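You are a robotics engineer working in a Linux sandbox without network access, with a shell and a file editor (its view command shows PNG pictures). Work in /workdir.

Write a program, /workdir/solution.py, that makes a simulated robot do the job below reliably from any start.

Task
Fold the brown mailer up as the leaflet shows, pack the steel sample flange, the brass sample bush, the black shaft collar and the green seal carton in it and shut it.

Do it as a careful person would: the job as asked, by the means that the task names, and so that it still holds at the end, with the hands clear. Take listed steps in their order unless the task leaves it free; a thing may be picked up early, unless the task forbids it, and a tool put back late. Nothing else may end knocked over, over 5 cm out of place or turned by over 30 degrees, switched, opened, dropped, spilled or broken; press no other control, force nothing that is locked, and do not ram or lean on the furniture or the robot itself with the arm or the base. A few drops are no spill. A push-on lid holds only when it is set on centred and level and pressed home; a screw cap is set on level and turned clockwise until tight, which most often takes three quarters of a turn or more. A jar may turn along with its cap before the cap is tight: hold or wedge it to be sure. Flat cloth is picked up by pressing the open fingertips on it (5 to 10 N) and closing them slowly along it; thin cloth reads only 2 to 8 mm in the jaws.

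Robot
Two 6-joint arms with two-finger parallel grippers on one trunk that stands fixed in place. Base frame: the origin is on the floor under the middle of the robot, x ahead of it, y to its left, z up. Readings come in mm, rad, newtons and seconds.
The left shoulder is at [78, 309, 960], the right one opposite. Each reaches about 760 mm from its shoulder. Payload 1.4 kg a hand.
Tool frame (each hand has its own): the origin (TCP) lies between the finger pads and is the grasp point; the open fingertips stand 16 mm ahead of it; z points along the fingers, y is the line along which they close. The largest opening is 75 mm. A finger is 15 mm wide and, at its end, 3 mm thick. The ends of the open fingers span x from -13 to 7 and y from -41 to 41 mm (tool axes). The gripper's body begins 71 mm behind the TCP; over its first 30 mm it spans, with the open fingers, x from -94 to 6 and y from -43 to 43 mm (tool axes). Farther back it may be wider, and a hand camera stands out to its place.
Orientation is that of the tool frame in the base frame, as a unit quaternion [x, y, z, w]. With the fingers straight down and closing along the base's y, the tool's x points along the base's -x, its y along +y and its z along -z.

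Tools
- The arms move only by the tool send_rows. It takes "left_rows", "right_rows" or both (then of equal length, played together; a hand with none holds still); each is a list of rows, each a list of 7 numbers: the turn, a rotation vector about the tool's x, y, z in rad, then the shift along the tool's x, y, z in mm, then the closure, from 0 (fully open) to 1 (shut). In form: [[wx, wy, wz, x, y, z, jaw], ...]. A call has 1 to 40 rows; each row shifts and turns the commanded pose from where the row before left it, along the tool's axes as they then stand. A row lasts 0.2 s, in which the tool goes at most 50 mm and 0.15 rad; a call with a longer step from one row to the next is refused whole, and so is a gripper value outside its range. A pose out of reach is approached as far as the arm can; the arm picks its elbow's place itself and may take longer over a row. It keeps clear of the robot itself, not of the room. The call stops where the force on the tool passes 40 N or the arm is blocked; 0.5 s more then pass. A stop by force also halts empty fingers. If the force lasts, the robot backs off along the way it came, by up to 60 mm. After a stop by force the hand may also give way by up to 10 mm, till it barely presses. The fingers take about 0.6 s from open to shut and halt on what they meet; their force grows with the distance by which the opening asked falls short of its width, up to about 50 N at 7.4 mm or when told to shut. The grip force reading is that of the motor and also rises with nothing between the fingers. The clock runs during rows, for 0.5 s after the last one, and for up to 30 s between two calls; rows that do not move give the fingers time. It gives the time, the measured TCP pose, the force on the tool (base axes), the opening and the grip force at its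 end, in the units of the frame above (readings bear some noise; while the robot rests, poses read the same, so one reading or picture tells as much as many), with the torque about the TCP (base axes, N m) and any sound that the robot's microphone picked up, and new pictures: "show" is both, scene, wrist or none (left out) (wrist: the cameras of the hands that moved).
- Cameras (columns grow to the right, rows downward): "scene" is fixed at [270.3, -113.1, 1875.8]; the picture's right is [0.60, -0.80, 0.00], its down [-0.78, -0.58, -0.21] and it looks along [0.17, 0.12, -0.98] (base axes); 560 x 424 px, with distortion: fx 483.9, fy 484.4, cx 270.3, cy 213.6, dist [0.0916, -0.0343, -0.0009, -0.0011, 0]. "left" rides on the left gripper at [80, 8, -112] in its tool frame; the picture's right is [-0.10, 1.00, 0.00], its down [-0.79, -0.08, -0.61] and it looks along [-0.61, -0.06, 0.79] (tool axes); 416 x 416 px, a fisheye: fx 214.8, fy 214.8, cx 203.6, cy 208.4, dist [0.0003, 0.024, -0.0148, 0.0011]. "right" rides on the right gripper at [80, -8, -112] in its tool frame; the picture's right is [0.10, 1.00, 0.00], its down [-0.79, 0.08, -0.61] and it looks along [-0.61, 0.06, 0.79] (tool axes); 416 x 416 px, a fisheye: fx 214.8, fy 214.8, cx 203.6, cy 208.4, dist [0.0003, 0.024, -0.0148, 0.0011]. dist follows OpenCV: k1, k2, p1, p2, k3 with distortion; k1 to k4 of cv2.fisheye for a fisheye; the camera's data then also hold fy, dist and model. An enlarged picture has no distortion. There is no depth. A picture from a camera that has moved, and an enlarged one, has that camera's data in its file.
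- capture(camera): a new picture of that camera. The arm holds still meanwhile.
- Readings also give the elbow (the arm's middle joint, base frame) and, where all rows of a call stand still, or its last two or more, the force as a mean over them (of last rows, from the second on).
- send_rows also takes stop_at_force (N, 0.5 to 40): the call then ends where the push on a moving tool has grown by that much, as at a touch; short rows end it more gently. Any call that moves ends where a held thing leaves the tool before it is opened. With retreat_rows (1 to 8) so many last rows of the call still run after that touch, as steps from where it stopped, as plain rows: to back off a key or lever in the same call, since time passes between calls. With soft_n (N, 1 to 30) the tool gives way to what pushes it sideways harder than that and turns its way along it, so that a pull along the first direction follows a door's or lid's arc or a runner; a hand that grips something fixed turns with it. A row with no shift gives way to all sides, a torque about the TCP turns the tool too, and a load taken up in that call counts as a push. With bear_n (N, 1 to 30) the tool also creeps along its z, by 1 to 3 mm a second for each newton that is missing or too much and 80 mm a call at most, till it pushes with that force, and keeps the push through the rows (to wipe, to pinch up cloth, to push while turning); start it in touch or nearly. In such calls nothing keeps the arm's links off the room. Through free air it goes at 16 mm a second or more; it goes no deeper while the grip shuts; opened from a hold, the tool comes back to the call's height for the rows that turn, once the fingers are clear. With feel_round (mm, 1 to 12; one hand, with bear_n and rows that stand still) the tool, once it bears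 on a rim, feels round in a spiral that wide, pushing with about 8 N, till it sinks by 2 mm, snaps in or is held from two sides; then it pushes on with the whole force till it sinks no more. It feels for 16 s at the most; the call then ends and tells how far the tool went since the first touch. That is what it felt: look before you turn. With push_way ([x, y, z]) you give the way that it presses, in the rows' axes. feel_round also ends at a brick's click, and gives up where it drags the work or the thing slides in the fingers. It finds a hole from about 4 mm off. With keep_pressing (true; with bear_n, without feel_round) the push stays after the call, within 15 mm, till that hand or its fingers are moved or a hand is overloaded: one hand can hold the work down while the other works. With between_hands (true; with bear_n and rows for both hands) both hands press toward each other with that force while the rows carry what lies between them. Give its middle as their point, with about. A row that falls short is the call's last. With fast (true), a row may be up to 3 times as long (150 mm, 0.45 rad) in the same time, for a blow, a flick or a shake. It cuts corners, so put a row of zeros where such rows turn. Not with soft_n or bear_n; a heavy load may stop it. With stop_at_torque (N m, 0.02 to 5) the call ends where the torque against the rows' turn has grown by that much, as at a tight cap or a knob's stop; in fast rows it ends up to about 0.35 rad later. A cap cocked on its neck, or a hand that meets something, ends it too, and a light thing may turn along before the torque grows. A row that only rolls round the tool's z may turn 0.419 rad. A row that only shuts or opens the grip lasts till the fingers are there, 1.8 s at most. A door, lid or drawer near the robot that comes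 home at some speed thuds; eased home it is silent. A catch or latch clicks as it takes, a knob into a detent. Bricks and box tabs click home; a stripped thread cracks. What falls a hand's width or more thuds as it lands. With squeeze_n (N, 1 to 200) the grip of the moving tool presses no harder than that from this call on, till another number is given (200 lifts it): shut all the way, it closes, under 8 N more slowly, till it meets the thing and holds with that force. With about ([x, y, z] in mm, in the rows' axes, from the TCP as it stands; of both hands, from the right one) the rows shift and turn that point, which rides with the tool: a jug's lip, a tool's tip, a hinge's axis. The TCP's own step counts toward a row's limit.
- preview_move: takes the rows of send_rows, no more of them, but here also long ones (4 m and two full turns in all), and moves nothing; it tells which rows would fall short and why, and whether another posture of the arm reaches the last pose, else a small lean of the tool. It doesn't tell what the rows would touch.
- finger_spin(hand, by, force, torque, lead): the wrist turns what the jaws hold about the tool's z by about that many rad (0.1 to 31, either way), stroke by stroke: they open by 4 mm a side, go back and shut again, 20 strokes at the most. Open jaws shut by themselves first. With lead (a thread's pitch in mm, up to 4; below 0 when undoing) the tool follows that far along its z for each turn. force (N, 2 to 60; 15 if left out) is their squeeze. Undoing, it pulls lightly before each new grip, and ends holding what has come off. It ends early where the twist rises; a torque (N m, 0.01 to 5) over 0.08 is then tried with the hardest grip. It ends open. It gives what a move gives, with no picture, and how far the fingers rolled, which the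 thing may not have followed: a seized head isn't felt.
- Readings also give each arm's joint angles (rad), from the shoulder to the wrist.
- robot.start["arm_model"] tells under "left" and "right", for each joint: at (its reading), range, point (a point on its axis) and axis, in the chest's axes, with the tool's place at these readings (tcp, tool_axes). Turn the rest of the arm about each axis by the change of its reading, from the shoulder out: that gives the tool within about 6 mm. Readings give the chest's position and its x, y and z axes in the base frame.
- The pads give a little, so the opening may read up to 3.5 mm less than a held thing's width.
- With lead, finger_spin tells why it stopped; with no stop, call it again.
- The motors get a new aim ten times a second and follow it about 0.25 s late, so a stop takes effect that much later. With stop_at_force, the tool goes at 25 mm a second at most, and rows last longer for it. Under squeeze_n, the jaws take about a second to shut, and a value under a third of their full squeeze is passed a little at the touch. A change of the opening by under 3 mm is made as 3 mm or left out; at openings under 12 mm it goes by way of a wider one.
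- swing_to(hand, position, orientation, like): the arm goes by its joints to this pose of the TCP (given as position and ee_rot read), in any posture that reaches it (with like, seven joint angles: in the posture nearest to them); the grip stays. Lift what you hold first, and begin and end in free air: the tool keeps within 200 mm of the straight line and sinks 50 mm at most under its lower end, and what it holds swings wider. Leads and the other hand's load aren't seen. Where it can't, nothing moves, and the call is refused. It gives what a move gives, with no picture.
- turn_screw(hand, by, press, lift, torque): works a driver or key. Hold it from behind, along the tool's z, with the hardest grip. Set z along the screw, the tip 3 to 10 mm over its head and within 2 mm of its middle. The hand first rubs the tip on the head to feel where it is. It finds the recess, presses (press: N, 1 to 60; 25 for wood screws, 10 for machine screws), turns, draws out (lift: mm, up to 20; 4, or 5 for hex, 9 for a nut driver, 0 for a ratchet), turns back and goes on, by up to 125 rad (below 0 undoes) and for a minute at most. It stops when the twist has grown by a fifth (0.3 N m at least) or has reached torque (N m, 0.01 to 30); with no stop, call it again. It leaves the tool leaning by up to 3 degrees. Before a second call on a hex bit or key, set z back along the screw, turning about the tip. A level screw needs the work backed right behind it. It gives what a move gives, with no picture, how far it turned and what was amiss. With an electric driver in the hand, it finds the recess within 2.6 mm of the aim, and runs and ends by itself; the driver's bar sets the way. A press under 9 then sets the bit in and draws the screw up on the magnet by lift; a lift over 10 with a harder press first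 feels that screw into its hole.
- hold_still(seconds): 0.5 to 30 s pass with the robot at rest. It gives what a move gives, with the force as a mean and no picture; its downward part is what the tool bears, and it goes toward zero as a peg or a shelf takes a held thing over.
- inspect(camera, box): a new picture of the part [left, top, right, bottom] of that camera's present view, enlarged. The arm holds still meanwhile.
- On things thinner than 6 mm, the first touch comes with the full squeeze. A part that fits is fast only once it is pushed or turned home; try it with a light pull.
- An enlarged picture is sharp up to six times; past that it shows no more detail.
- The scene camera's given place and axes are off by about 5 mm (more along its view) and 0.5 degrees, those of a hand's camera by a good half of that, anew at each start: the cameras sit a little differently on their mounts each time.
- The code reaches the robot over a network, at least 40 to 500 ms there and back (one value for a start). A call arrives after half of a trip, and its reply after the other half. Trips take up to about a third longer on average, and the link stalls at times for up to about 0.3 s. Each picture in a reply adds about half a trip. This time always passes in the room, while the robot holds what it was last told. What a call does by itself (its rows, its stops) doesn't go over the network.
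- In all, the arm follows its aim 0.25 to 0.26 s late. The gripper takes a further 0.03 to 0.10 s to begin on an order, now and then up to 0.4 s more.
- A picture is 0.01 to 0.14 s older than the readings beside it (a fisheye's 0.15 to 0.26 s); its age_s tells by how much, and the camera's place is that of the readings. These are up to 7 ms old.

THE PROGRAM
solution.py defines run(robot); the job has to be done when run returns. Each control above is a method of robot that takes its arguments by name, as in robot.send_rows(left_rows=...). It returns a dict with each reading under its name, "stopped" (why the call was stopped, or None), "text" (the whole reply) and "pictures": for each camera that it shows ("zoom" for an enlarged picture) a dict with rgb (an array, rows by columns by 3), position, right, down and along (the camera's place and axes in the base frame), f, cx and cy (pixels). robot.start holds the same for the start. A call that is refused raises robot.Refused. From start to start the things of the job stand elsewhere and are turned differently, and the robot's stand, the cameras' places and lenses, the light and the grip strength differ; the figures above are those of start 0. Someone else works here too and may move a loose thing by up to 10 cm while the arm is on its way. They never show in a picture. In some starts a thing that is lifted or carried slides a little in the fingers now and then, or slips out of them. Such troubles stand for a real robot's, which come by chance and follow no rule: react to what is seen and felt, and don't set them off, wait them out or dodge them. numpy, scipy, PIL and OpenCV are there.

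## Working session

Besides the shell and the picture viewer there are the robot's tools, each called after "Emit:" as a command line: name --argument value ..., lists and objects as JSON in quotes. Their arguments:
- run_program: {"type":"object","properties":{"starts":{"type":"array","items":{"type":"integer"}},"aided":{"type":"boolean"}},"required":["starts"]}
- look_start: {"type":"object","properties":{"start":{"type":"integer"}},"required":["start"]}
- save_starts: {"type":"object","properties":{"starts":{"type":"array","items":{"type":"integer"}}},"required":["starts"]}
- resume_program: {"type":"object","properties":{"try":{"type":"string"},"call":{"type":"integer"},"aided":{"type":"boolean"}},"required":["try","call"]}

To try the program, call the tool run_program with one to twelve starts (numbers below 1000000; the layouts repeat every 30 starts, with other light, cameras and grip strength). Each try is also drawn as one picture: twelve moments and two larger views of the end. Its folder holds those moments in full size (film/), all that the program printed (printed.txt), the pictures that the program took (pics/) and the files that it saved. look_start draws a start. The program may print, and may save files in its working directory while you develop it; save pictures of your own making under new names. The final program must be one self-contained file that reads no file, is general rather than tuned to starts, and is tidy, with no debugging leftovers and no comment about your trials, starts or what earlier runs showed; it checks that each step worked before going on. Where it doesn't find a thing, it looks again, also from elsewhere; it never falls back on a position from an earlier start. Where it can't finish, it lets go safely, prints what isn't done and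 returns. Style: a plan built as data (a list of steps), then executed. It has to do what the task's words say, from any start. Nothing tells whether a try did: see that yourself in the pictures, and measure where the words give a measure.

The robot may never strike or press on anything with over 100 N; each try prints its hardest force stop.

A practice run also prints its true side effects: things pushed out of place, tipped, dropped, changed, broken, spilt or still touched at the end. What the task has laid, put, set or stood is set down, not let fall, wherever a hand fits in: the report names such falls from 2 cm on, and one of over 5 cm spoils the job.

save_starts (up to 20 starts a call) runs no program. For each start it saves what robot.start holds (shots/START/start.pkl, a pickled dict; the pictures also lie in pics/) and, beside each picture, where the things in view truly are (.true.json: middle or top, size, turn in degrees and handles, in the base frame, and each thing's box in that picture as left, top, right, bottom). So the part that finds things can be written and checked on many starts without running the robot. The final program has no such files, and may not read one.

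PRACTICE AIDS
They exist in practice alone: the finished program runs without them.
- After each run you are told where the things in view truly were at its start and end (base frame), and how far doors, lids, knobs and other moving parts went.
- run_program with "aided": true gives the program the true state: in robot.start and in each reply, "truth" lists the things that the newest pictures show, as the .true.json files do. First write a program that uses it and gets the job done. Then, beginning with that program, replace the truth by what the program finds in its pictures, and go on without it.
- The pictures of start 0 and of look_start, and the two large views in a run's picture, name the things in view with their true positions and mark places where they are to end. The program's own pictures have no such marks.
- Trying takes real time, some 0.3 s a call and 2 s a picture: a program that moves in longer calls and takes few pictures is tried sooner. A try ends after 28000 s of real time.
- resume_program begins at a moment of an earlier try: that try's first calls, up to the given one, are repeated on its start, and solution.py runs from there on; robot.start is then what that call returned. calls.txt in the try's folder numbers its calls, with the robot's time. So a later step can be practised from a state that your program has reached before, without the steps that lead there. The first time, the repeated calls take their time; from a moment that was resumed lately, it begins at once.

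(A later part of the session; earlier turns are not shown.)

```bash
cd /workdir && ls && wc -l src/*.py dev/*.py
```

```text
__pycache__
dev
pics
runs
shots
solution.py
src
start0
   151 src/a_geometry.py
   275 src/b_vision.py
   240 src/c_motion.py
   189 src/d_job.py
   309 src/e_fold.py
    26 src/h_plan.py
   152 dev/bot.py
    26 dev/box.py
    57 dev/dry.py
    77 dev/dry2.py
    17 dev/fing.py
    17 dev/fit.py
    23 dev/gaps.py
    61 dev/geo.py
    13 dev/guard.py
    84 dev/hooks.py
    39 dev/lib.py
     7 dev/lp.py
    84 dev/ops.py
   152 dev/ops2.py
    17 dev/parts.py
    15 dev/reach.py
    21 dev/rect.py
    61 dev/see.py
    15 dev/sheet.py
    29 dev/stiff.py
    22 dev/t1.py
    10 dev/t10.py
    14 dev/t11.py
    19 dev/t12.py
     7 dev/t13.py
     8 dev/t14.py
     6 dev/t15.py
    10 dev/t16.py
    12 dev/t17.py
    13 dev/t18.py
    11 dev/t19.py
    17 dev/t2.py
    11 dev/t20.py
     8 dev/t21.py
    10 dev/t22.py
    12 dev/t23.py
    11 dev/t24.py
    19 dev/t25.py
    21 dev/t3.py
    21 dev/t4.py
    15 dev/t5.py
    27 dev/t6.py
    14 dev/t7.py
    31 dev/t8.py
    25 dev/t9.py
    18 dev/top.py
     2 dev/u1.py
     2 dev/u2.py
    21 dev/v.py
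  2574 total
```

```bash
cd /workdir && cat src/a_geometry.py src/c_motion.py
```

```text
"""Folds the brown mailer as its leaflet shows, packs the four samples in it and shuts it.

Lengths are in mm, forces in N and angles in degrees, except for joint angles (rad).
The mailer's own axes are u (along its length), v (toward the lid) and z (up from the table).
"""
import re
from collections import namedtuple

import cv2
import numpy as np
from scipy.ndimage import map_coordinates
from scipy.spatial.transform import Rotation

# ---------------------------------------------------------------- geometry

X, Y, Z = np.eye(3)
TABLE = 720.0


class Trouble(Exception):
    """A step did not work out."""


def vec(*v):
    return np.array(v[0] if len(v) == 1 else v, float)


def norm(v):
    return float(np.linalg.norm(v))


def unit(v):
    return vec(v) / norm(v)


def sind(a):
    return np.sin(np.radians(a))


def cosd(a):
    return np.cos(np.radians(a))


def wrap(a):
    return (a + 180) % 360 - 180


def turn_by(w):
    """The matrix of a rotation vector (rad)."""
    x, y, z = w
    a = (x * x + y * y + z * z) ** .5 + 1e-12
    k = np.array([[0, -z, y], [z, 0, -x], [-y, x, 0]]) / a
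    return np.eye(3) + np.sin(a) * k + (1 - np.cos(a)) * k @ k


def turn_of(R):
    """The rotation vector (rad) of a matrix."""
    return Rotation.from_matrix(R).as_rotvec()


def rot(axis, degrees):
    return turn_by(unit(axis) * np.radians(degrees))


def axes(z, x):
    """Axes with the given z, and x as near to the given one as can be."""
    z = unit(z)
    x = unit(vec(x) - z * (vec(x) @ z))
    return np.column_stack([x, np.cross(z, x), z])


class Frame:
    """A place on the table, and a turn about the vertical."""

    def __init__(self, centre, yaw, z=TABLE):
        self.o, self.yaw, self.R = vec(centre[0], centre[1], z), yaw, rot(Z, yaw)

    def point(self, *p):
        return self.o + vec(*p) @ self.R.T

    def way(self, *v):
        return vec(*v) @ self.R.T

    def local(self, p):
        return (vec(p) - self.o) @ self.R

    def hand(self, to_u, to_v, camera):
        """Tool axes: fingers down, but pointing so many degrees to +u and +v; the camera at that bearing."""
        z = unit((np.tan(np.radians(to_u)), np.tan(np.radians(to_v)), -1))
        lean = turn_by(np.cross(-Z, z) * np.arccos(-z[2]) / (np.hypot(*z[:2]) + 1e-12))
        return self.R @ lean @ axes(-Z, (cosd(camera), sind(camera), 0))


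WORLD = Frame((0, 0), 0, 0)

# ---------------------------------------------------------------- the mailer

Panel = namedtuple('Panel', 'parent crease axis outline')


def side_panels(s, side):
    def mirrored(*points):
        return vec([(s * u, v) for u, v in points])
    ear = mirrored((90, 54.7), (133, 54.7), (137, 58.5), (137, 91.3), (112.5, 105.5), (90, 106.8))
    axis = (0, -s, 0)
    return {
        side + ' front ear': Panel('front', (s * 90, 0), axis, ear * (1, -1)),
        side + ' back ear': Panel('back', (s * 90, 0), axis, ear),
        side + ' outer': Panel('base', (s * 93.2, 0), axis,
                               mirrored((93.2, -52.7), (151.2, -52.7), (151.2, 52.7), (93.2, 52.7))),
        side + ' top': Panel(side + ' outer', (s * 151.2, 0), axis,
                             mirrored((151.2, -48.5), (158.1, -48.5), (158.1, 48.5), (151.2, 48.5))),
        side + ' inner': Panel(side + ' top', (s * 158.1, 0), axis,
                               mirrored((158.1, -48.5), (213, -45.6), (213, 45.6), (158.1, 48.5))),
        side + ' wing': Panel('lid', (s * 82.2, 0), axis,
                              mirrored((82.2, 111.5), (98, 114.5), (112, 123), (123, 136), (130.5, 153),
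                                       (130.5, 184.5), (82.2, 201.5)))}


SIDE = {1: 'right', -1: 'left'}
PANELS = {
    'base': Panel(None, None, None, vec((-93.2, -51.5), (93.2, -51.5), (93.2, 51.5), (-93.2, 51.5))),
    'front': Panel('base', (0, -51.5), (-1, 0, 0), vec((-90, -51.5), (-90, -109), (90, -109), (90, -51.5))),
    'back': Panel('base', (0, 51.5), (1, 0, 0), vec((-90, 51.5), (90, 51.5), (90, 109.5), (-90, 109.5))),
    'lid': Panel('back', (0, 109.5), (1, 0, 0), vec((-82.2, 109.5), (82.2, 109.5), (82.2, 209), (-82.2, 209))),
    'flap': Panel('lid', (0, 209), (1, 0, 0), vec((-77.3, 209), (77.3, 209), (77.3, 243), (72, 255), (60, 260.5),
                                                  (-60, 260.5), (-72, 255), (-77.3, 243))),
    **side_panels(1, 'right'), **side_panels(-1, 'left')}


def folded(folds):
    """Each panel's turn and shift from the flat blank, with the creases at these angles."""
    placed = {'base': (np.eye(3), np.zeros(3))}
    for name, panel in PANELS.items():
        if panel.parent:
            R, t = placed[panel.parent]
            r, c = rot(panel.axis, folds.get(name, 0)), vec(*panel.crease, 1.5)
            placed[name] = R @ r, t + R @ (c - r @ c)
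    return placed


def on_panel(name, point, folds):
    """Where a point of the flat blank gets to, and the panel's axes there."""
    R, t = folded(folds)[name]
    return R @ vec(point) + t, R


def crease_moment(length, angle):
    """N mm that it takes to bend a crease of that length so far."""
    return length * np.clip(angle / 13, 0, 1) * (1.1 + .003 * angle)


# ---------------------------------------------------------------- the arms

TCP, TIP = vec(0, 0, 0), vec(0, 0, 16)
STIFFNESS = vec(80, 80, 80, 10, 10, 10)                                   # N m / rad
FRICTION = vec((4, 13, 8, 12, 9, 8), (-4, -17, -11, -10, -8, -8)) / 1000  # rad, going up and going down
BACKLASH = np.radians((.15, .07, .05, .07, .06, .06))
# An arm's flaws: joint zeros (degrees), shift of its base, shift and turn of its camera on the mount.
FLAW_SPREAD = vec(1, .8, .8, 5, 2.5, 2.5, 25, 15, 10, 3, 3, 3, .3, .3, .3)


def jaw_for(opening):
    return 1 - opening / 75


def finger(R, toward, opening):
    """The inner corner, in tool axes, of the fingertip that lies toward that side."""
    return vec(0, np.sign(R[:, 1] @ toward) * opening / 2, 16)


class Aim:
    """A waypoint: the tool's point `at` goes to p, turned R, and pushes with `force`. None keeps what was."""

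    def __init__(self, p=None, R=None, opening=None, force=(0, 0, 0), at=TIP):
        self.p, self.R, self.opening, self.force, self.at = p, R, opening, vec(force), at


class Arm:
    """One arm: its kinematics, how it is truly built, and what it was last told."""

    def __init__(self, name, start):
        model, chest = start['arm_model'][name], vec(start['chest position'])
        self.name, self.joints = name, [i for i, axis in enumerate(model['axis']) if norm(axis) > .5]
        self.zero, self.range, self.points = [vec(model[k])[self.joints] for k in ('at', 'range', 'point')]
        self.points = self.points + chest
        self.axes = vec([unit(model['axis'][i]) for i in self.joints])
        self.tool = vec(model['tcp']) + chest, Rotation.from_matrix(vec(model['tool_axes']).T).as_matrix()
        self.flaws, self.way, self.aim, self.steady = np.zeros(15), np.zeros(6), Aim(), np.zeros(3)
        self.read(start)
        self.restart()

    def nominal(self, q):
        """TCP, tool axes, and the joints' points and axes, as the readings have them."""
        R, t, points, turns = np.eye(3), np.zeros(3), [], []
        for axis, point, angle in zip(self.axes, self.points, q - self.zero):
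            points.append(R @ point + t)
            turns.append(R @ axis)
            r = turn_by(axis * angle)
            R, t = R @ r, t + R @ (point - r @ point)
        return R @ self.tool[0] + t, R @ self.tool[1], vec(points), vec(turns)

    def true(self, q, at=TCP, flaws=None):
        """Where that point of the tool truly is, the tool's axes, and the Jacobian of both."""
        flaws = self.flaws if flaws is None else flaws
        p, R, points, turns = self.nominal(q + np.radians(flaws[:6]))
        p = p + R @ at
        return p + flaws[6:9], R, np.vstack([np.cross(turns, p - points).T, turns.T])

    def solve(self, p, R, at=TCP, seed=vec(.4, .6, 1.6, .7, 1.55, 0), flaws=None):
        """Joint angles for a pose, and the miss in mm and degrees. At a joint's limit the turn gives way."""
        q, low, high = seed.copy(), self.range[:, 0] + .05, self.range[:, 1] - .05
        for _ in range(40):
            here, turned, J = self.true(q, at, flaws)
            miss = np.r_[p - here, 40 * turn_of(R @ turned.T)]
            J[3:] *= 40
            d = np.linalg.solve(J.T @ J + 4 * np.eye(6), J.T @ miss)
            J[:, (q <= low) & (d < 0) | (q >= high) & (d > 0)] = 0
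            d = np.linalg.solve(J.T @ J + 4 * np.eye(6), J.T @ miss)
            q = np.clip(q + d * min(1, .3 / (np.abs(d).max() + 1e-9)), low, high)
            if np.abs(d).max() < 2e-5:
                break
        return q, norm(miss[:3]), np.degrees(norm(miss[3:]) / 40)

    def read(self, reply):
        self.reading = vec(reply[self.name + '_position']), Rotation.from_quat(reply[self.name + '_ee_rot']).as_matrix()
        self.q = vec(reply[self.name + '_joint angles'])[self.joints]
        self.force, self.opening = vec(reply[self.name + '_ft_force']), reply[self.name + '_opening']

    def restart(self):
        """Takes up the pose at which the arm stands; what it is told to hold is then known only roughly."""
        self.told, self.goal, self.doubt = self.reading, self.q - BACKLASH * self.way, 1.
        p, R, _ = self.true(self.goal, self.aim.at)
        self.aim = Aim(p, R, self.opening if self.aim.opening is None else self.aim.opening, at=self.aim.at)

    def settle(self):
        """In free air, what is left of the miss is an error in the pose thought to be commanded."""
        if self.doubt > .2:
            p, R = self.nominal(self.goal + BACKLASH * self.way)[:2]
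            self.told = (self.told[0] + self.doubt * (self.reading[0] - p),
                         turn_by(self.doubt * turn_of(self.reading[1] @ R.T)) @ self.told[1])
            self.doubt /= 1 + self.doubt

    def place(self, at=None):
        """Where a point of the tool has got to."""
        return self.true(self.q - BACKLASH * self.way, self.aim.at if at is None else at)[0]

    def give(self, way):
        """mm per newton by which the aimed point yields along that direction."""
        lever = self.true(self.goal, self.aim.at)[2][:3].T @ way
        return (lever * lever / STIFFNESS).sum() / 1000

    def command(self, q, aim):
        """The pose to ask for so that the soft joints get to q, against their friction and the aim's force."""
        self.way, self.goal = np.where(np.abs(q - self.goal) > 3e-4, np.sign(q - self.goal), self.way), q
        torque = self.true(q, aim.at)[2][:3].T @ aim.force / 1000
        q = q + torque / STIFFNESS + np.abs(self.way) * np.where(self.way > 0, *FRICTION) + BACKLASH * self.way
        return (*self.nominal(np.clip(q, self.range[:, 0] + .02, self.range[:, 1] - .02))[:2], jaw_for(aim.opening))

    def camera_pose(self, q, mount, flaws):
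        p, R, _ = self.true(q, mount + flaws[9:12], flaws)
        return p, R @ turn_by(np.radians(flaws[12:]))

    def camera(self, picture):
        """The hand's picture, with the posture, mount and tool axes that it was taken with."""
        cam, (p, R) = with_colours(picture), self.reading
        return self.corrected({**cam, 'q': self.q - BACKLASH * self.way, 'mount': (cam['position'] - p) @ R, 'axes': R,
                               'load': norm(self.aim.force)})

    def corrected(self, cam):
        """The camera where it truly was."""
        place, turned = self.camera_pose(cam['q'], cam['mount'], self.flaws)
        return moved_camera(cam, place - cam['position'], turned @ cam['axes'].T)

    def camera_slope(self, q, mount):
        """How the camera's place and turn change with each flaw."""
        p, R = self.camera_pose(q, mount, self.flaws)
        poses = [self.camera_pose(q, mount, self.flaws + .05 * e) for e in np.eye(15)]
        return vec([np.r_[a - p, np.degrees(turn_of(b @ R.T))] for a, b in poses]).T / .05

    def learn(self, sights):
        """Fits the flaws to sights (posture, mount, place, axes, covariance). Gives each sight's misfit."""
        for attempt in range(6):
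            info, pull, misfits = np.diag(FLAW_SPREAD ** -2), -self.flaws / FLAW_SPREAD ** 2, []
            for q, mount, p, R, cover in sights:
                place, turned = self.camera_pose(q, mount, self.flaws)
                miss, slope = np.r_[p - place, np.degrees(turn_of(R @ turned.T))], self.camera_slope(q, mount)
                weight = np.linalg.inv(cover + np.diag([.5] * 3 + [.03] * 3))
                misfits.append(miss @ weight @ miss / 6)
                weight /= 1 + misfits[-1] / 2 * (attempt > 1)
                info, pull = info + slope.T @ weight @ slope, pull + slope.T @ weight @ miss
            self.flaws = self.flaws + np.linalg.solve(info, pull)
        return vec(misfits)


class Hands:
    """Both arms, moved by waypoints in true coordinates. Side +1 is the right arm, -1 the left."""

    def __init__(self, robot):
        self.robot, self.heard = robot, ''
        self.arm = {s: Arm(name, robot.start) for s, name in SIDE.items()}

    def go(self, paths, step=30, hold=0, **options):
        """Takes each hand of {side: aims} through its aims along straight lines, both in step."""
        paths = {s: aims if isinstance(aims, list) else [aims] for s, aims in paths.items()}
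        poses = {s: [] for s in paths}
        for i in range(max(map(len, paths.values()))):
            legs, count = {}, 1
            for s, aims in paths.items():
                new, old = aims[min(i, len(aims) - 1)], self.arm[s].aim
                begin = old.p + old.R @ (new.at - old.at)
                new = Aim(begin if new.p is None else new.p, old.R if new.R is None else new.R,
                          old.opening if new.opening is None else new.opening, new.force, new.at)
                legs[s] = begin, old, new, turn_of(new.R @ old.R.T)
                count = max(count, norm(new.p - begin) / step, norm(legs[s][3]) / .11, norm(new.force - old.force) / 4)
            count = int(np.ceil(count))
            for s, (begin, old, new, turn) in legs.items():
                arm = self.arm[s]
                for t in np.arange(1, count + 1) / count:
                    aim = Aim(begin + t * (new.p - begin), turn_by(turn * t) @ old.R,
                              old.opening + t * (new.opening - old.opening), old.force + t * (new.force - old.force), new.at)
                    poses[s].append(arm.command(arm.solve(aim.p, aim.R, aim.at, arm.goal)[0], aim))
                arm.aim = new
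        self.send(poses, hold, **options)

    def swing(self, aims, hold=1, **options):
        """Takes each hand of {side: aim} through free air by its joints."""
        ends = {s: self.arm[s].solve(aim.p, aim.R, aim.at)[0] for s, aim in aims.items()}
        count = 1 + int(max(np.abs((q - self.arm[s].goal) * (1.2, 1.2, 1.2, 1, 1, 1)).max() for s, q in ends.items()) / .1)
        poses = {}
        for s, aim in aims.items():
            arm = self.arm[s]
            arm.aim = Aim(aim.p, aim.R, arm.aim.opening if aim.opening is None else aim.opening, at=aim.at)
            poses[s] = [arm.command(q, arm.aim) for q in np.linspace(arm.goal, ends[s], count + 1)[1:]]
        self.send(poses, hold, **options)
        for s in aims:
            self.arm[s].settle()

    def rows(self, poses):
        """Rows through the poses, and for each row the pose that it heads for."""
        rows, heads, here = {s: [] for s in poses}, [], {s: self.arm[s].told for s in poses}
        for i, goals in enumerate(zip(*poses.values())):
            goals = dict(zip(poses, goals))
            turns = {s: turn_of(here[s][1].T @ goals[s][1]) for s in poses}
            count = 1 + int(max(max(norm(goals[s][0] - here[s][0]) / 49, norm(turns[s]) / .148) for s in poses))
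            heads += [i] * count
            for s, (p, R, jaw) in goals.items():
                for k in range(count):
                    shift = (p - here[s][0]) / count @ here[s][1] @ turn_by(turns[s] * k / count)
                    rows[s].append(np.r_[turns[s] / count, shift, np.clip(jaw, 0, 1)].round(6).tolist())
                here[s] = p, R
        return rows, heads

    def send(self, poses, hold, carrying=False, **options):
        """Plays the poses. Card that slides in the fingers stops a call; unless carrying, the move then goes on."""
        poses = {s: path + path[-1:] * hold for s, path in poses.items()}
        for _ in range(5):
            held = {s: (*arm.told, jaw_for(arm.aim.opening)) for s, arm in self.arm.items()}
            rows, heads = self.rows(poses)
            for first in range(0, len(heads), 40):
                reply = self.robot.send_rows(**{SIDE[s] + '_rows': r[first:first + 40] for s, r in rows.items()}, **options)
                self.take(reply)
                if reply['stopped']:
                    break
            else:
                for s, path in poses.items():
                    self.arm[s].told = path[-1][:2]
                return
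            if carrying or 'left the tool' not in reply['stopped']:
                break
            row = re.search(r'row (\d+)', reply['text'])
            done = heads[min(len(heads) - 1, first + int(row.group(1)) - 1)] if row else 0
            left = heads[-1] + 1 - done
            poses = {s: poses[s][done:] if s in poses else [held[s]] * left for s in self.arm}
            for arm in self.arm.values():
                arm.told, arm.doubt = arm.reading, 1.
        for arm in self.arm.values():
            arm.restart()
        raise Trouble('a move was stopped: ' + reply['stopped'])

    def take(self, reply):
        self.heard += ''.join(re.findall(r'heard:.*', reply['text']))
        for arm in self.arm.values():
            arm.read(reply)

    def wait(self, seconds):
        self.take(self.robot.hold_still(seconds=seconds))

    def picture(self, s):
        return self.arm[s].camera(self.robot.capture(camera=SIDE[s])['pictures'][SIDE[s]])
```

```bash
cd /workdir && cat src/d_job.py src/h_plan.py dev/hooks.py
```

```text
# ---------------------------------------------------------------- what all steps share

FLAT_PLACE, WORK_PLACE = Frame((405, -45), 0), Frame((395, 0), -90)


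def view(s, x=WORK_PLACE.o[0] - 12, y=0):
    """The open hand above its own side, its camera looking in at the mailer."""
    return Aim(vec(x, y - s * 110, TABLE + 180), WORLD.hand(0, s * 25, -s * 90), 75)


def aside(s):
    """The open hand well out of the way, its camera looking over its side of the table."""
    return Aim(vec(400, -s * 380, TABLE + 210), WORLD.hand(25, 0, 180), 75)


class Job:
    """The hands, and what is known of the mailer and the samples."""

    def __init__(self, robot):
        self.robot, self.hands = robot, Hands(robot)
        self.arm, self.go, self.swing = self.hands.arm, self.hands.go, self.hands.swing
        self.box, self.folds, self.samples = None, {}, {}
        self.holds = {1: None, -1: None}

    def look(self, doubtful={}, slip=10, sides=(1, -1)):
        """Measures the mailer's place and creases. Doubtful creases are searched for from where they should be."""
        cams = [self.hands.picture(s) for s in sides]
        box, folds = self.box, {**self.folds, **doubtful}
        spread = {name: 12 if name in doubtful else 4 for name in folds}
        fit = fit_outline(cams, box, folds, (slip, slip / 3), spread, (1, .2), (slip + 6, slip, 5))
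        box, folds = fit.box, fit.folds
        for name in doubtful:
            angles = folds[name] + np.arange(-100, 61, 10)
            folds[name] = max(angles[angles > -15], key=lambda a: sum(
                agreement(cam, box, {**folds, name: a}) for cam in fit.cams) - 2 * abs(a - folds[name]))
        fit = fit_outline(cams, box, folds, (5, 2), spread, (1, .2), (9, 5, 3, 3))
        if fit.edges < 50:
            raise Trouble('the mailer is not seen where it should be')
        self.box, self.folds = fit.box, fit.folds
        return fit.cams

    def need(self, name, least):
        if self.folds.get(name, 0) < least:
            raise Trouble('the %s panel stands at %.0f degrees only' % (name, self.folds.get(name, 0)))

    def brace(self, s, push):
        """The aim with which a holding hand bears a level push on the mailer."""
        return Aim(force=self.arm[s].steady - push * (1, 1, 0), at=self.arm[s].aim.at)

    def sweep(self, s, path, chunk, step=12, brace=0., settle=1):
        """Pushes card along (aim, direction, newtons) waypoints, pushing more or less by the lag that is read."""
        arm, extra = self.arm[s], 0
        chunks = [path[i:i + chunk] for i in range(0, len(path), chunk)]
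        for i, part in enumerate(chunks + [path[-1:]] * settle):
            aims = []
            for aim, way, push in part:
                push = way * max(push + extra, 0)
                aims.append(Aim(aim.p + .3 * push, aim.R, aim.opening, aim.force + push, aim.at))
            holder = {-s: [self.brace(-s, brace * aim.force) for aim in aims]} if brace else {}
            self.go({s: aims, **holder}, step)
            lag = (aims[-1].p - arm.place()) @ way
            extra += np.clip(.7 * lag / arm.give(way), -3, 3)
            if i >= len(chunks) - 1 and lag < 2.5:
                break
        return lag

    def let_go(self, s):
        """Eases off, opens a little and draws the hand back along its fingers."""
        arm = self.arm[s]
        at, opening = arm.aim.at, min(75, arm.opening + 22)
        self.go({s: [Aim(arm.place(), at=at), Aim(opening=opening, at=at)]}, hold=2, squeeze_n=200)
        self.go({s: Aim(arm.aim.p - arm.aim.R[:, 2] * 75 + Z * 10, at=at)})
        self.holds[s] = None

    def stand_back(self, *sides):
        """Lifts the hands and takes them to where their cameras see the mailer."""
        self.go({s: Aim(vec(*self.arm[s].aim.p[:2], max(self.arm[s].aim.p[2], TABLE + 130)), at=self.arm[s].aim.at)
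                 for s in sides}, 45)
        self.swing({s: view(s) for s in sides})

    def free_hands(self):
        for s in SIDE:
            if self.arm[s].place(TIP)[2] < TABLE + 150:
                self.let_go(s)
        self.stand_back(1, -1)


# ---------------------------------------------------------------- getting ready

def search_blank(job, cams):
    fit = fit_outline(cams, find_blank(cams), {}, (20, 5), {}, (2, .3), (9, 5, 3))
    if fit.edges < 100:
        raise Trouble('the blank is not found')
    job.box = fit.box


def find_mailer(job):
    job.go({s: Aim(arm.aim.p + Z * max(0, TABLE + 200 - arm.aim.p[2])) for s, arm in job.arm.items()})
    job.swing({s: aside(s) for s in SIDE})
    try:
        search_blank(job, [with_colours(job.robot.capture(camera='scene')['pictures']['scene'])])
    except Trouble:
        job.swing({1: view(1)})
        search_blank(job, [job.hands.picture(1)])


def hand_points(arm, q):
    """The outermost points of a hand and its wrist."""
    p, R, joints, _ = arm.nominal(q)
    return np.vstack([p + vec((90, 0, -112), (-94, 0, -60), (0, 45, 16), (0, -45, 16), (-44, 0, -166)) @ R.T, joints[3]])


def in_free_air(arm, postures):
    points = np.vstack([hand_points(arm, q) for q in postures])
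    return points[:, 2].min() > TABLE + 65 and 215 < points[:, 0].min() and points[:, 0].max() < 600


def telling_postures(job, s, count):
    """Postures over the work place that see the blank and together tell most about the arm's flaws."""
    arm, rng, mount, options = job.arm[s], np.random.default_rng(count), vec(80, 0, -112), []
    for _ in range(4000):
        R = WORLD.hand(rng.uniform(-35, 50), s * rng.uniform(-30, 50), 180 + s * rng.uniform(-50, 120))
        p = vec(rng.uniform(320, 500), s * rng.uniform(-220, 40), TABLE + rng.uniform(90, 170))
        sight = job.box.point(0, 45, 0) - p - R @ mount
        if len(options) < 50 and norm(sight) < 380 and unit(sight) @ R @ (-.3, 0, .95) > .93:
            q, miss, lean = arm.solve(p, R)
            if miss + lean < .5 and in_free_air(arm, [q]):
                options.append((q, arm.camera_slope(q, mount) * vec(1, 1, 1, 4, 4, 4)[:, None]))
    info, chosen = np.diag(FLAW_SPREAD ** -2), []
    while options and len(chosen) < count:
        q, slope = options.pop(int(np.argmax([np.linalg.slogdet(info + j.T @ j)[1] for _, j in options])))
        info = info + slope.T @ slope
        chosen.append(q)
    return sorted(chosen, key=lambda q: abs(q[5] - min(c[5] for c in chosen)))


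def sight_of_blank(job, cam, rough):
    fit = fit_outline([aimed_at_blank(cam, job.box) if rough else cam], job.box, {}, (.01, .01), {}, (10, 3),
                      (20, 14, 9, 5, 3, 3) if rough else (9, 5, 3, 3))
    return cam['q'], cam['mount'], fit.cams[0]['position'], fit.cams[0]['axes'], fit.cover[-6:, -6:]


def calibrate(job, s):
    """Learns how far the hand and its camera truly lie from the readings, by looking at the blank from all round."""
    arm, taken, sights = job.arm[s], [], []
    for q in telling_postures(job, s, 8):
        if not in_free_air(arm, np.linspace(arm.goal, q, 8)):
            job.swing({s: view(s)}, hold=0)
        job.swing({s: Aim(*arm.true(q, TIP)[:2], 75)}, hold=2)
        taken.append(job.hands.picture(s))
    job.swing({s: aside(s)})
    for rough in (True, False):
        sights = [sight_of_blank(job, arm.corrected(cam), rough) for cam in taken]
        misfits = arm.learn(sights)
    arm.aim = Aim(*arm.true(arm.goal, TIP)[:2], 75)
    if (misfits < 3).sum() < 6:
        raise Trouble('the pictures of the blank do not agree')


def drag(job, middle, turn):
    """Presses on the blank with both hands, takes its middle to that place and turns it."""
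    start, press = job.box.point(0, 45, 3), 10
    near = -X * np.clip(start[0] - 470, 0, 45)
    above, stroke = {}, {}
    for s in SIDE:
        way = [start + (middle - start) * t + rot(Z, turn * (t - .5)) @ (near - Y * s * 95) for t in np.linspace(0, 1, 7)]
        above[s] = Aim(way[0] + Z * 70, WORLD.hand(12 - near[0] / 3, s * 20, 180), 0)
        stroke[s] = [Aim(way[0] + Z * 8), Aim(way[0]), Aim(force=-Z * press)]
        stroke[s] += [Aim(b, force=(b - a) / max(norm(b - a), 3) * press * .65 - Z * press) for a, b in zip(way, way[1:])]
        stroke[s].append(Aim(force=-Z * press))
    job.swing(above, hold=0)
    job.go({s: aims[0] for s, aims in stroke.items()})
    job.go({s: aims[1:] for s, aims in stroke.items()}, 10, hold=1)
    job.go({s: [Aim(arm.place(), force=-Z * 2), Aim(arm.place() + Z * 60)] for s, arm in job.arm.items()})


def place_blank(job):
    """Drags the blank in front of the robot, the lid to the left: the long walls are then folded across the robot."""
    goal = FLAT_PLACE.point(0, 45, 3)
    for _ in range(9):
        job.swing({s: view(s) for s in SIDE})
        search_blank(job, [job.hands.picture(s) for s in SIDE])
        off, turn = norm(job.box.point(0, 45, 3) - goal), wrap(FLAT_PLACE.yaw - job.box.yaw)
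        if off < 14 and abs(turn) < 5:
            return job.look()
        drag(job, goal, 0 if off > 45 else np.clip(1.15 * turn, -55, 55))
    raise Trouble('the blank does not follow the hands')


# ---------------------------------------------------------------- the plan

Step = namedtuple('Step', 'what do details')

PLAN = [
    Step('find the mailer', find_mailer, ()),
    Step('calibrate the right hand', calibrate, (1,)),
    Step('calibrate the left hand', calibrate, (-1,)),
    Step('bring the blank to the work place', place_blank, ()),
    Step('fold the front wall up', fold_front, ()),
    Step('fold the back wall up', fold_back, ()),
    Step('turn the mailer', turn_mailer, ()),
    Step('fold the right ears in', fold_ears, (1,)),
    Step('fold the left ears in', fold_ears, (-1,)),
    Step('raise the left side', raise_side, (-1,)),
    Step('raise the right side', raise_side, (1,)),
    Step('roll and lock the right side', roll_side, (1,)),
    Step('roll and lock the left side', roll_side, (-1,)),
]


def run(robot):
    job = Job(robot)
    for step in PLAN:
        step.do(job, *step.details)

# ---- dev hooks
import pickle,glob,time as _time,traceback
np.set_printoptions(precision=1,suppress=True,linewidth=200)
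DRY=globals().get('DRY',False)
def say(*a): print(*a) if DRY else print(*a,file=open('log.txt','a'))
def n3(v): return ','.join('%.0f'%x for x in v)
AB={'front':'fw','back':'bw','lid':'lid','flap':'fl'};TN={'front wall':'front','back wall':'back','lid':'lid','tuck flap':'flap'}
for _s in('left','right'):
    for _k,_v,_a in(('front ear','front ear','fe'),('back ear','back ear','be'),('outer wall','outer','o'),('wall top','top','t'),('inner wall','inner','i'),('lid wing','wing','w')): TN[_s+' '+_k]=_s+' '+_v;AB[_s+' '+_v]=_s[0]+_a
class D: job=None;ang={};shown={};box=None;t=0;calls=0;things={};states={};looks=[];step=0;W0=None
def note_truth(r):
    D.t=r.get('time',D.t)
    for x in r.get('truth') or []:
        if 'now' in x: D.ang[TN[x['name'][13:]]]=x['now']
        elif x['name']=='brown mailer': D.box=(*x['centre'][:2],x['yaw'],x['tilt'])
        elif x['name'] in SAMPLES: D.things[x['name']]=x
def changes():
    o=''
    for k,v in D.ang.items():
        if abs(v-D.shown.get(k,0))>=2.5: o+=' %s=%.0f'%(AB[k],v);D.shown[k]=v
    if D.box and norm(vec(D.box)-D.shown.get('box',0))>=2: o+=' @'+n3(D.box);D.shown['box']=vec(D.box)
    return o
class Spy:
    def __init__(s,robot): s.r=robot;s.start=robot.start;s.Refused=robot.Refused
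    def __getattr__(s,k):
        def f(**kw):
            r=getattr(s.r,k)(**kw);D.calls+=1;note_truth(r)
            ex=[l for l in r.get('text','').split('\n') if not l.startswith(('time','left','right','chest','stops so far','picture','scene')) and l]
            if ex and k!='capture' and k!='inspect': say('   !!',' / '.join(ex)[:110])
            return r
        return f
_send=Hands.send
def send(self,poses,hold,**kw):
    try: _send(self,poses,hold,**kw)
    finally:
        if not DRY:
            B=D.job.box or WORLD;o='c%d'%D.calls
            for s in poses:
                a=self.arm[s];p=a.place();e=p-a.aim.p
                if p[2]<TABLE+150 or norm(e)>5: o+=' %s %s e%s F%s%s'%(a.name[0].upper(),n3(B.local(p)),n3(e@B.R),n3(a.force@B.R),' op%.0f'%a.opening if 1<a.opening<74 else '')
            c=changes()
            if c or ' ' in o: say(o+c)
Hands.send=send
_look=Job.look
def look(self,doubtful={},*a,**k):
    before=(self.box.o,self.box.yaw,dict(self.folds))
    cams=_look(self,doubtful,*a,**k)
    D.looks.append((D.calls,[{k:v for k,v in c.items() if k not in('smooth','warmth','red less blue','sign')} for c in cams],before,doubtful,dict(D.ang),D.box,(self.box.o,self.box.yaw,dict(self.folds))));pickle.dump(D.looks,open('looks.pkl','wb'))
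    o='   look c%d'%D.calls
    if D.box and D.W0:
        T=Frame(D.W0.point(D.box[0],D.box[1],0),D.box[2]+D.W0.yaw);o+=' err %s,%.1f'%(n3(T.local(self.box.o)[:2]),wrap(self.box.yaw-T.yaw))
    say(o,*['%s %.0f(%s)'%(AB[k],v,'%.0f'%D.ang[k] if k in D.ang else '?') for k,v in self.folds.items() if k in doubtful or abs(v-D.ang.get(k,v))>7])
    return cams
if not DRY: Job.look=look
_learn=Arm.learn
def learn(self,s): m=_learn(self,s);say('   learn',self.flaws,m);return m
Arm.learn=learn
def freeze(job):
    arms={s:{k:(v.__dict__ if k=='aim' else v) for k,v in a.__dict__.items()} for s,a in job.arm.items()};fr=lambda f:f and (f.o,f.yaw)
    rest={k:v for k,v in job.__dict__.items() if k not in('robot','hands','arm','go','swing','box','samples')}
    return pickle.dumps((arms,fr(job.box),{k:fr(v) for k,v in job.samples.items()},rest,D.ang,D.calls,D.step,fr(D.W0),D.things,D.box))
def thaw(robot,prev):
    S=pickle.load(open(glob.glob('/workdir/runs/%s*/states.pkl'%prev)[0],'rb'));t=min(S,key=lambda k:abs(k-robot.start['time']));D.states={k:v for k,v in S.items() if k<=t}
    arms,box,samples,rest,D.ang,D.calls,D.step,W0,D.things,D.box=pickle.loads(S[t]);fr=lambda f:f and Frame(f[0],f[1],f[0][2]);D.W0=fr(W0)
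    job=Job.__new__(Job);job.robot=robot;h=job.hands=Hands.__new__(Hands);h.robot=robot;h.heard='';h.arm={}
    for s,d in arms.items():
        a=h.arm[s]=Arm.__new__(Arm);a.steady=np.zeros(3);a.__dict__.update(d);a.aim=Aim();a.aim.__dict__.update(d['aim'])
    job.arm,job.go,job.swing=h.arm,h.go,h.swing;job.box=fr(box);job.samples={k:fr(v) for k,v in samples.items()};job.__dict__.update(rest)
    say('resumed at',t,robot.start['time'],'step',D.step);return job
def mark(job,what=''):
    D.states[D.t]=freeze(job)
    if not DRY: pickle.dump(D.states,open('states.pkl','wb'))
    say('== c%d t%.0f %s'%(D.calls,D.t,what))
def begin(robot,prev=None):
    robot=Spy(robot);note_truth(robot.start);D.job=thaw(robot,prev) if prev else Job(robot);return D.job
def steps(job,last=99):
    while D.step<min(last,len(PLAN)):
        step=PLAN[D.step];mark(job,'%d %s'%(D.step,step.what))
        try: step.do(job,*step.details)
        except Trouble as e: say('TROUBLE',e);mark(job,'trouble');return False
        if D.step==0 and D.box: R=rot(Z,job.box.yaw-D.box[2]);D.W0=Frame(job.box.o-R@vec(*D.box[:2],0),job.box.yaw-D.box[2],0)
        D.step+=1
    mark(job,'end');return True
```

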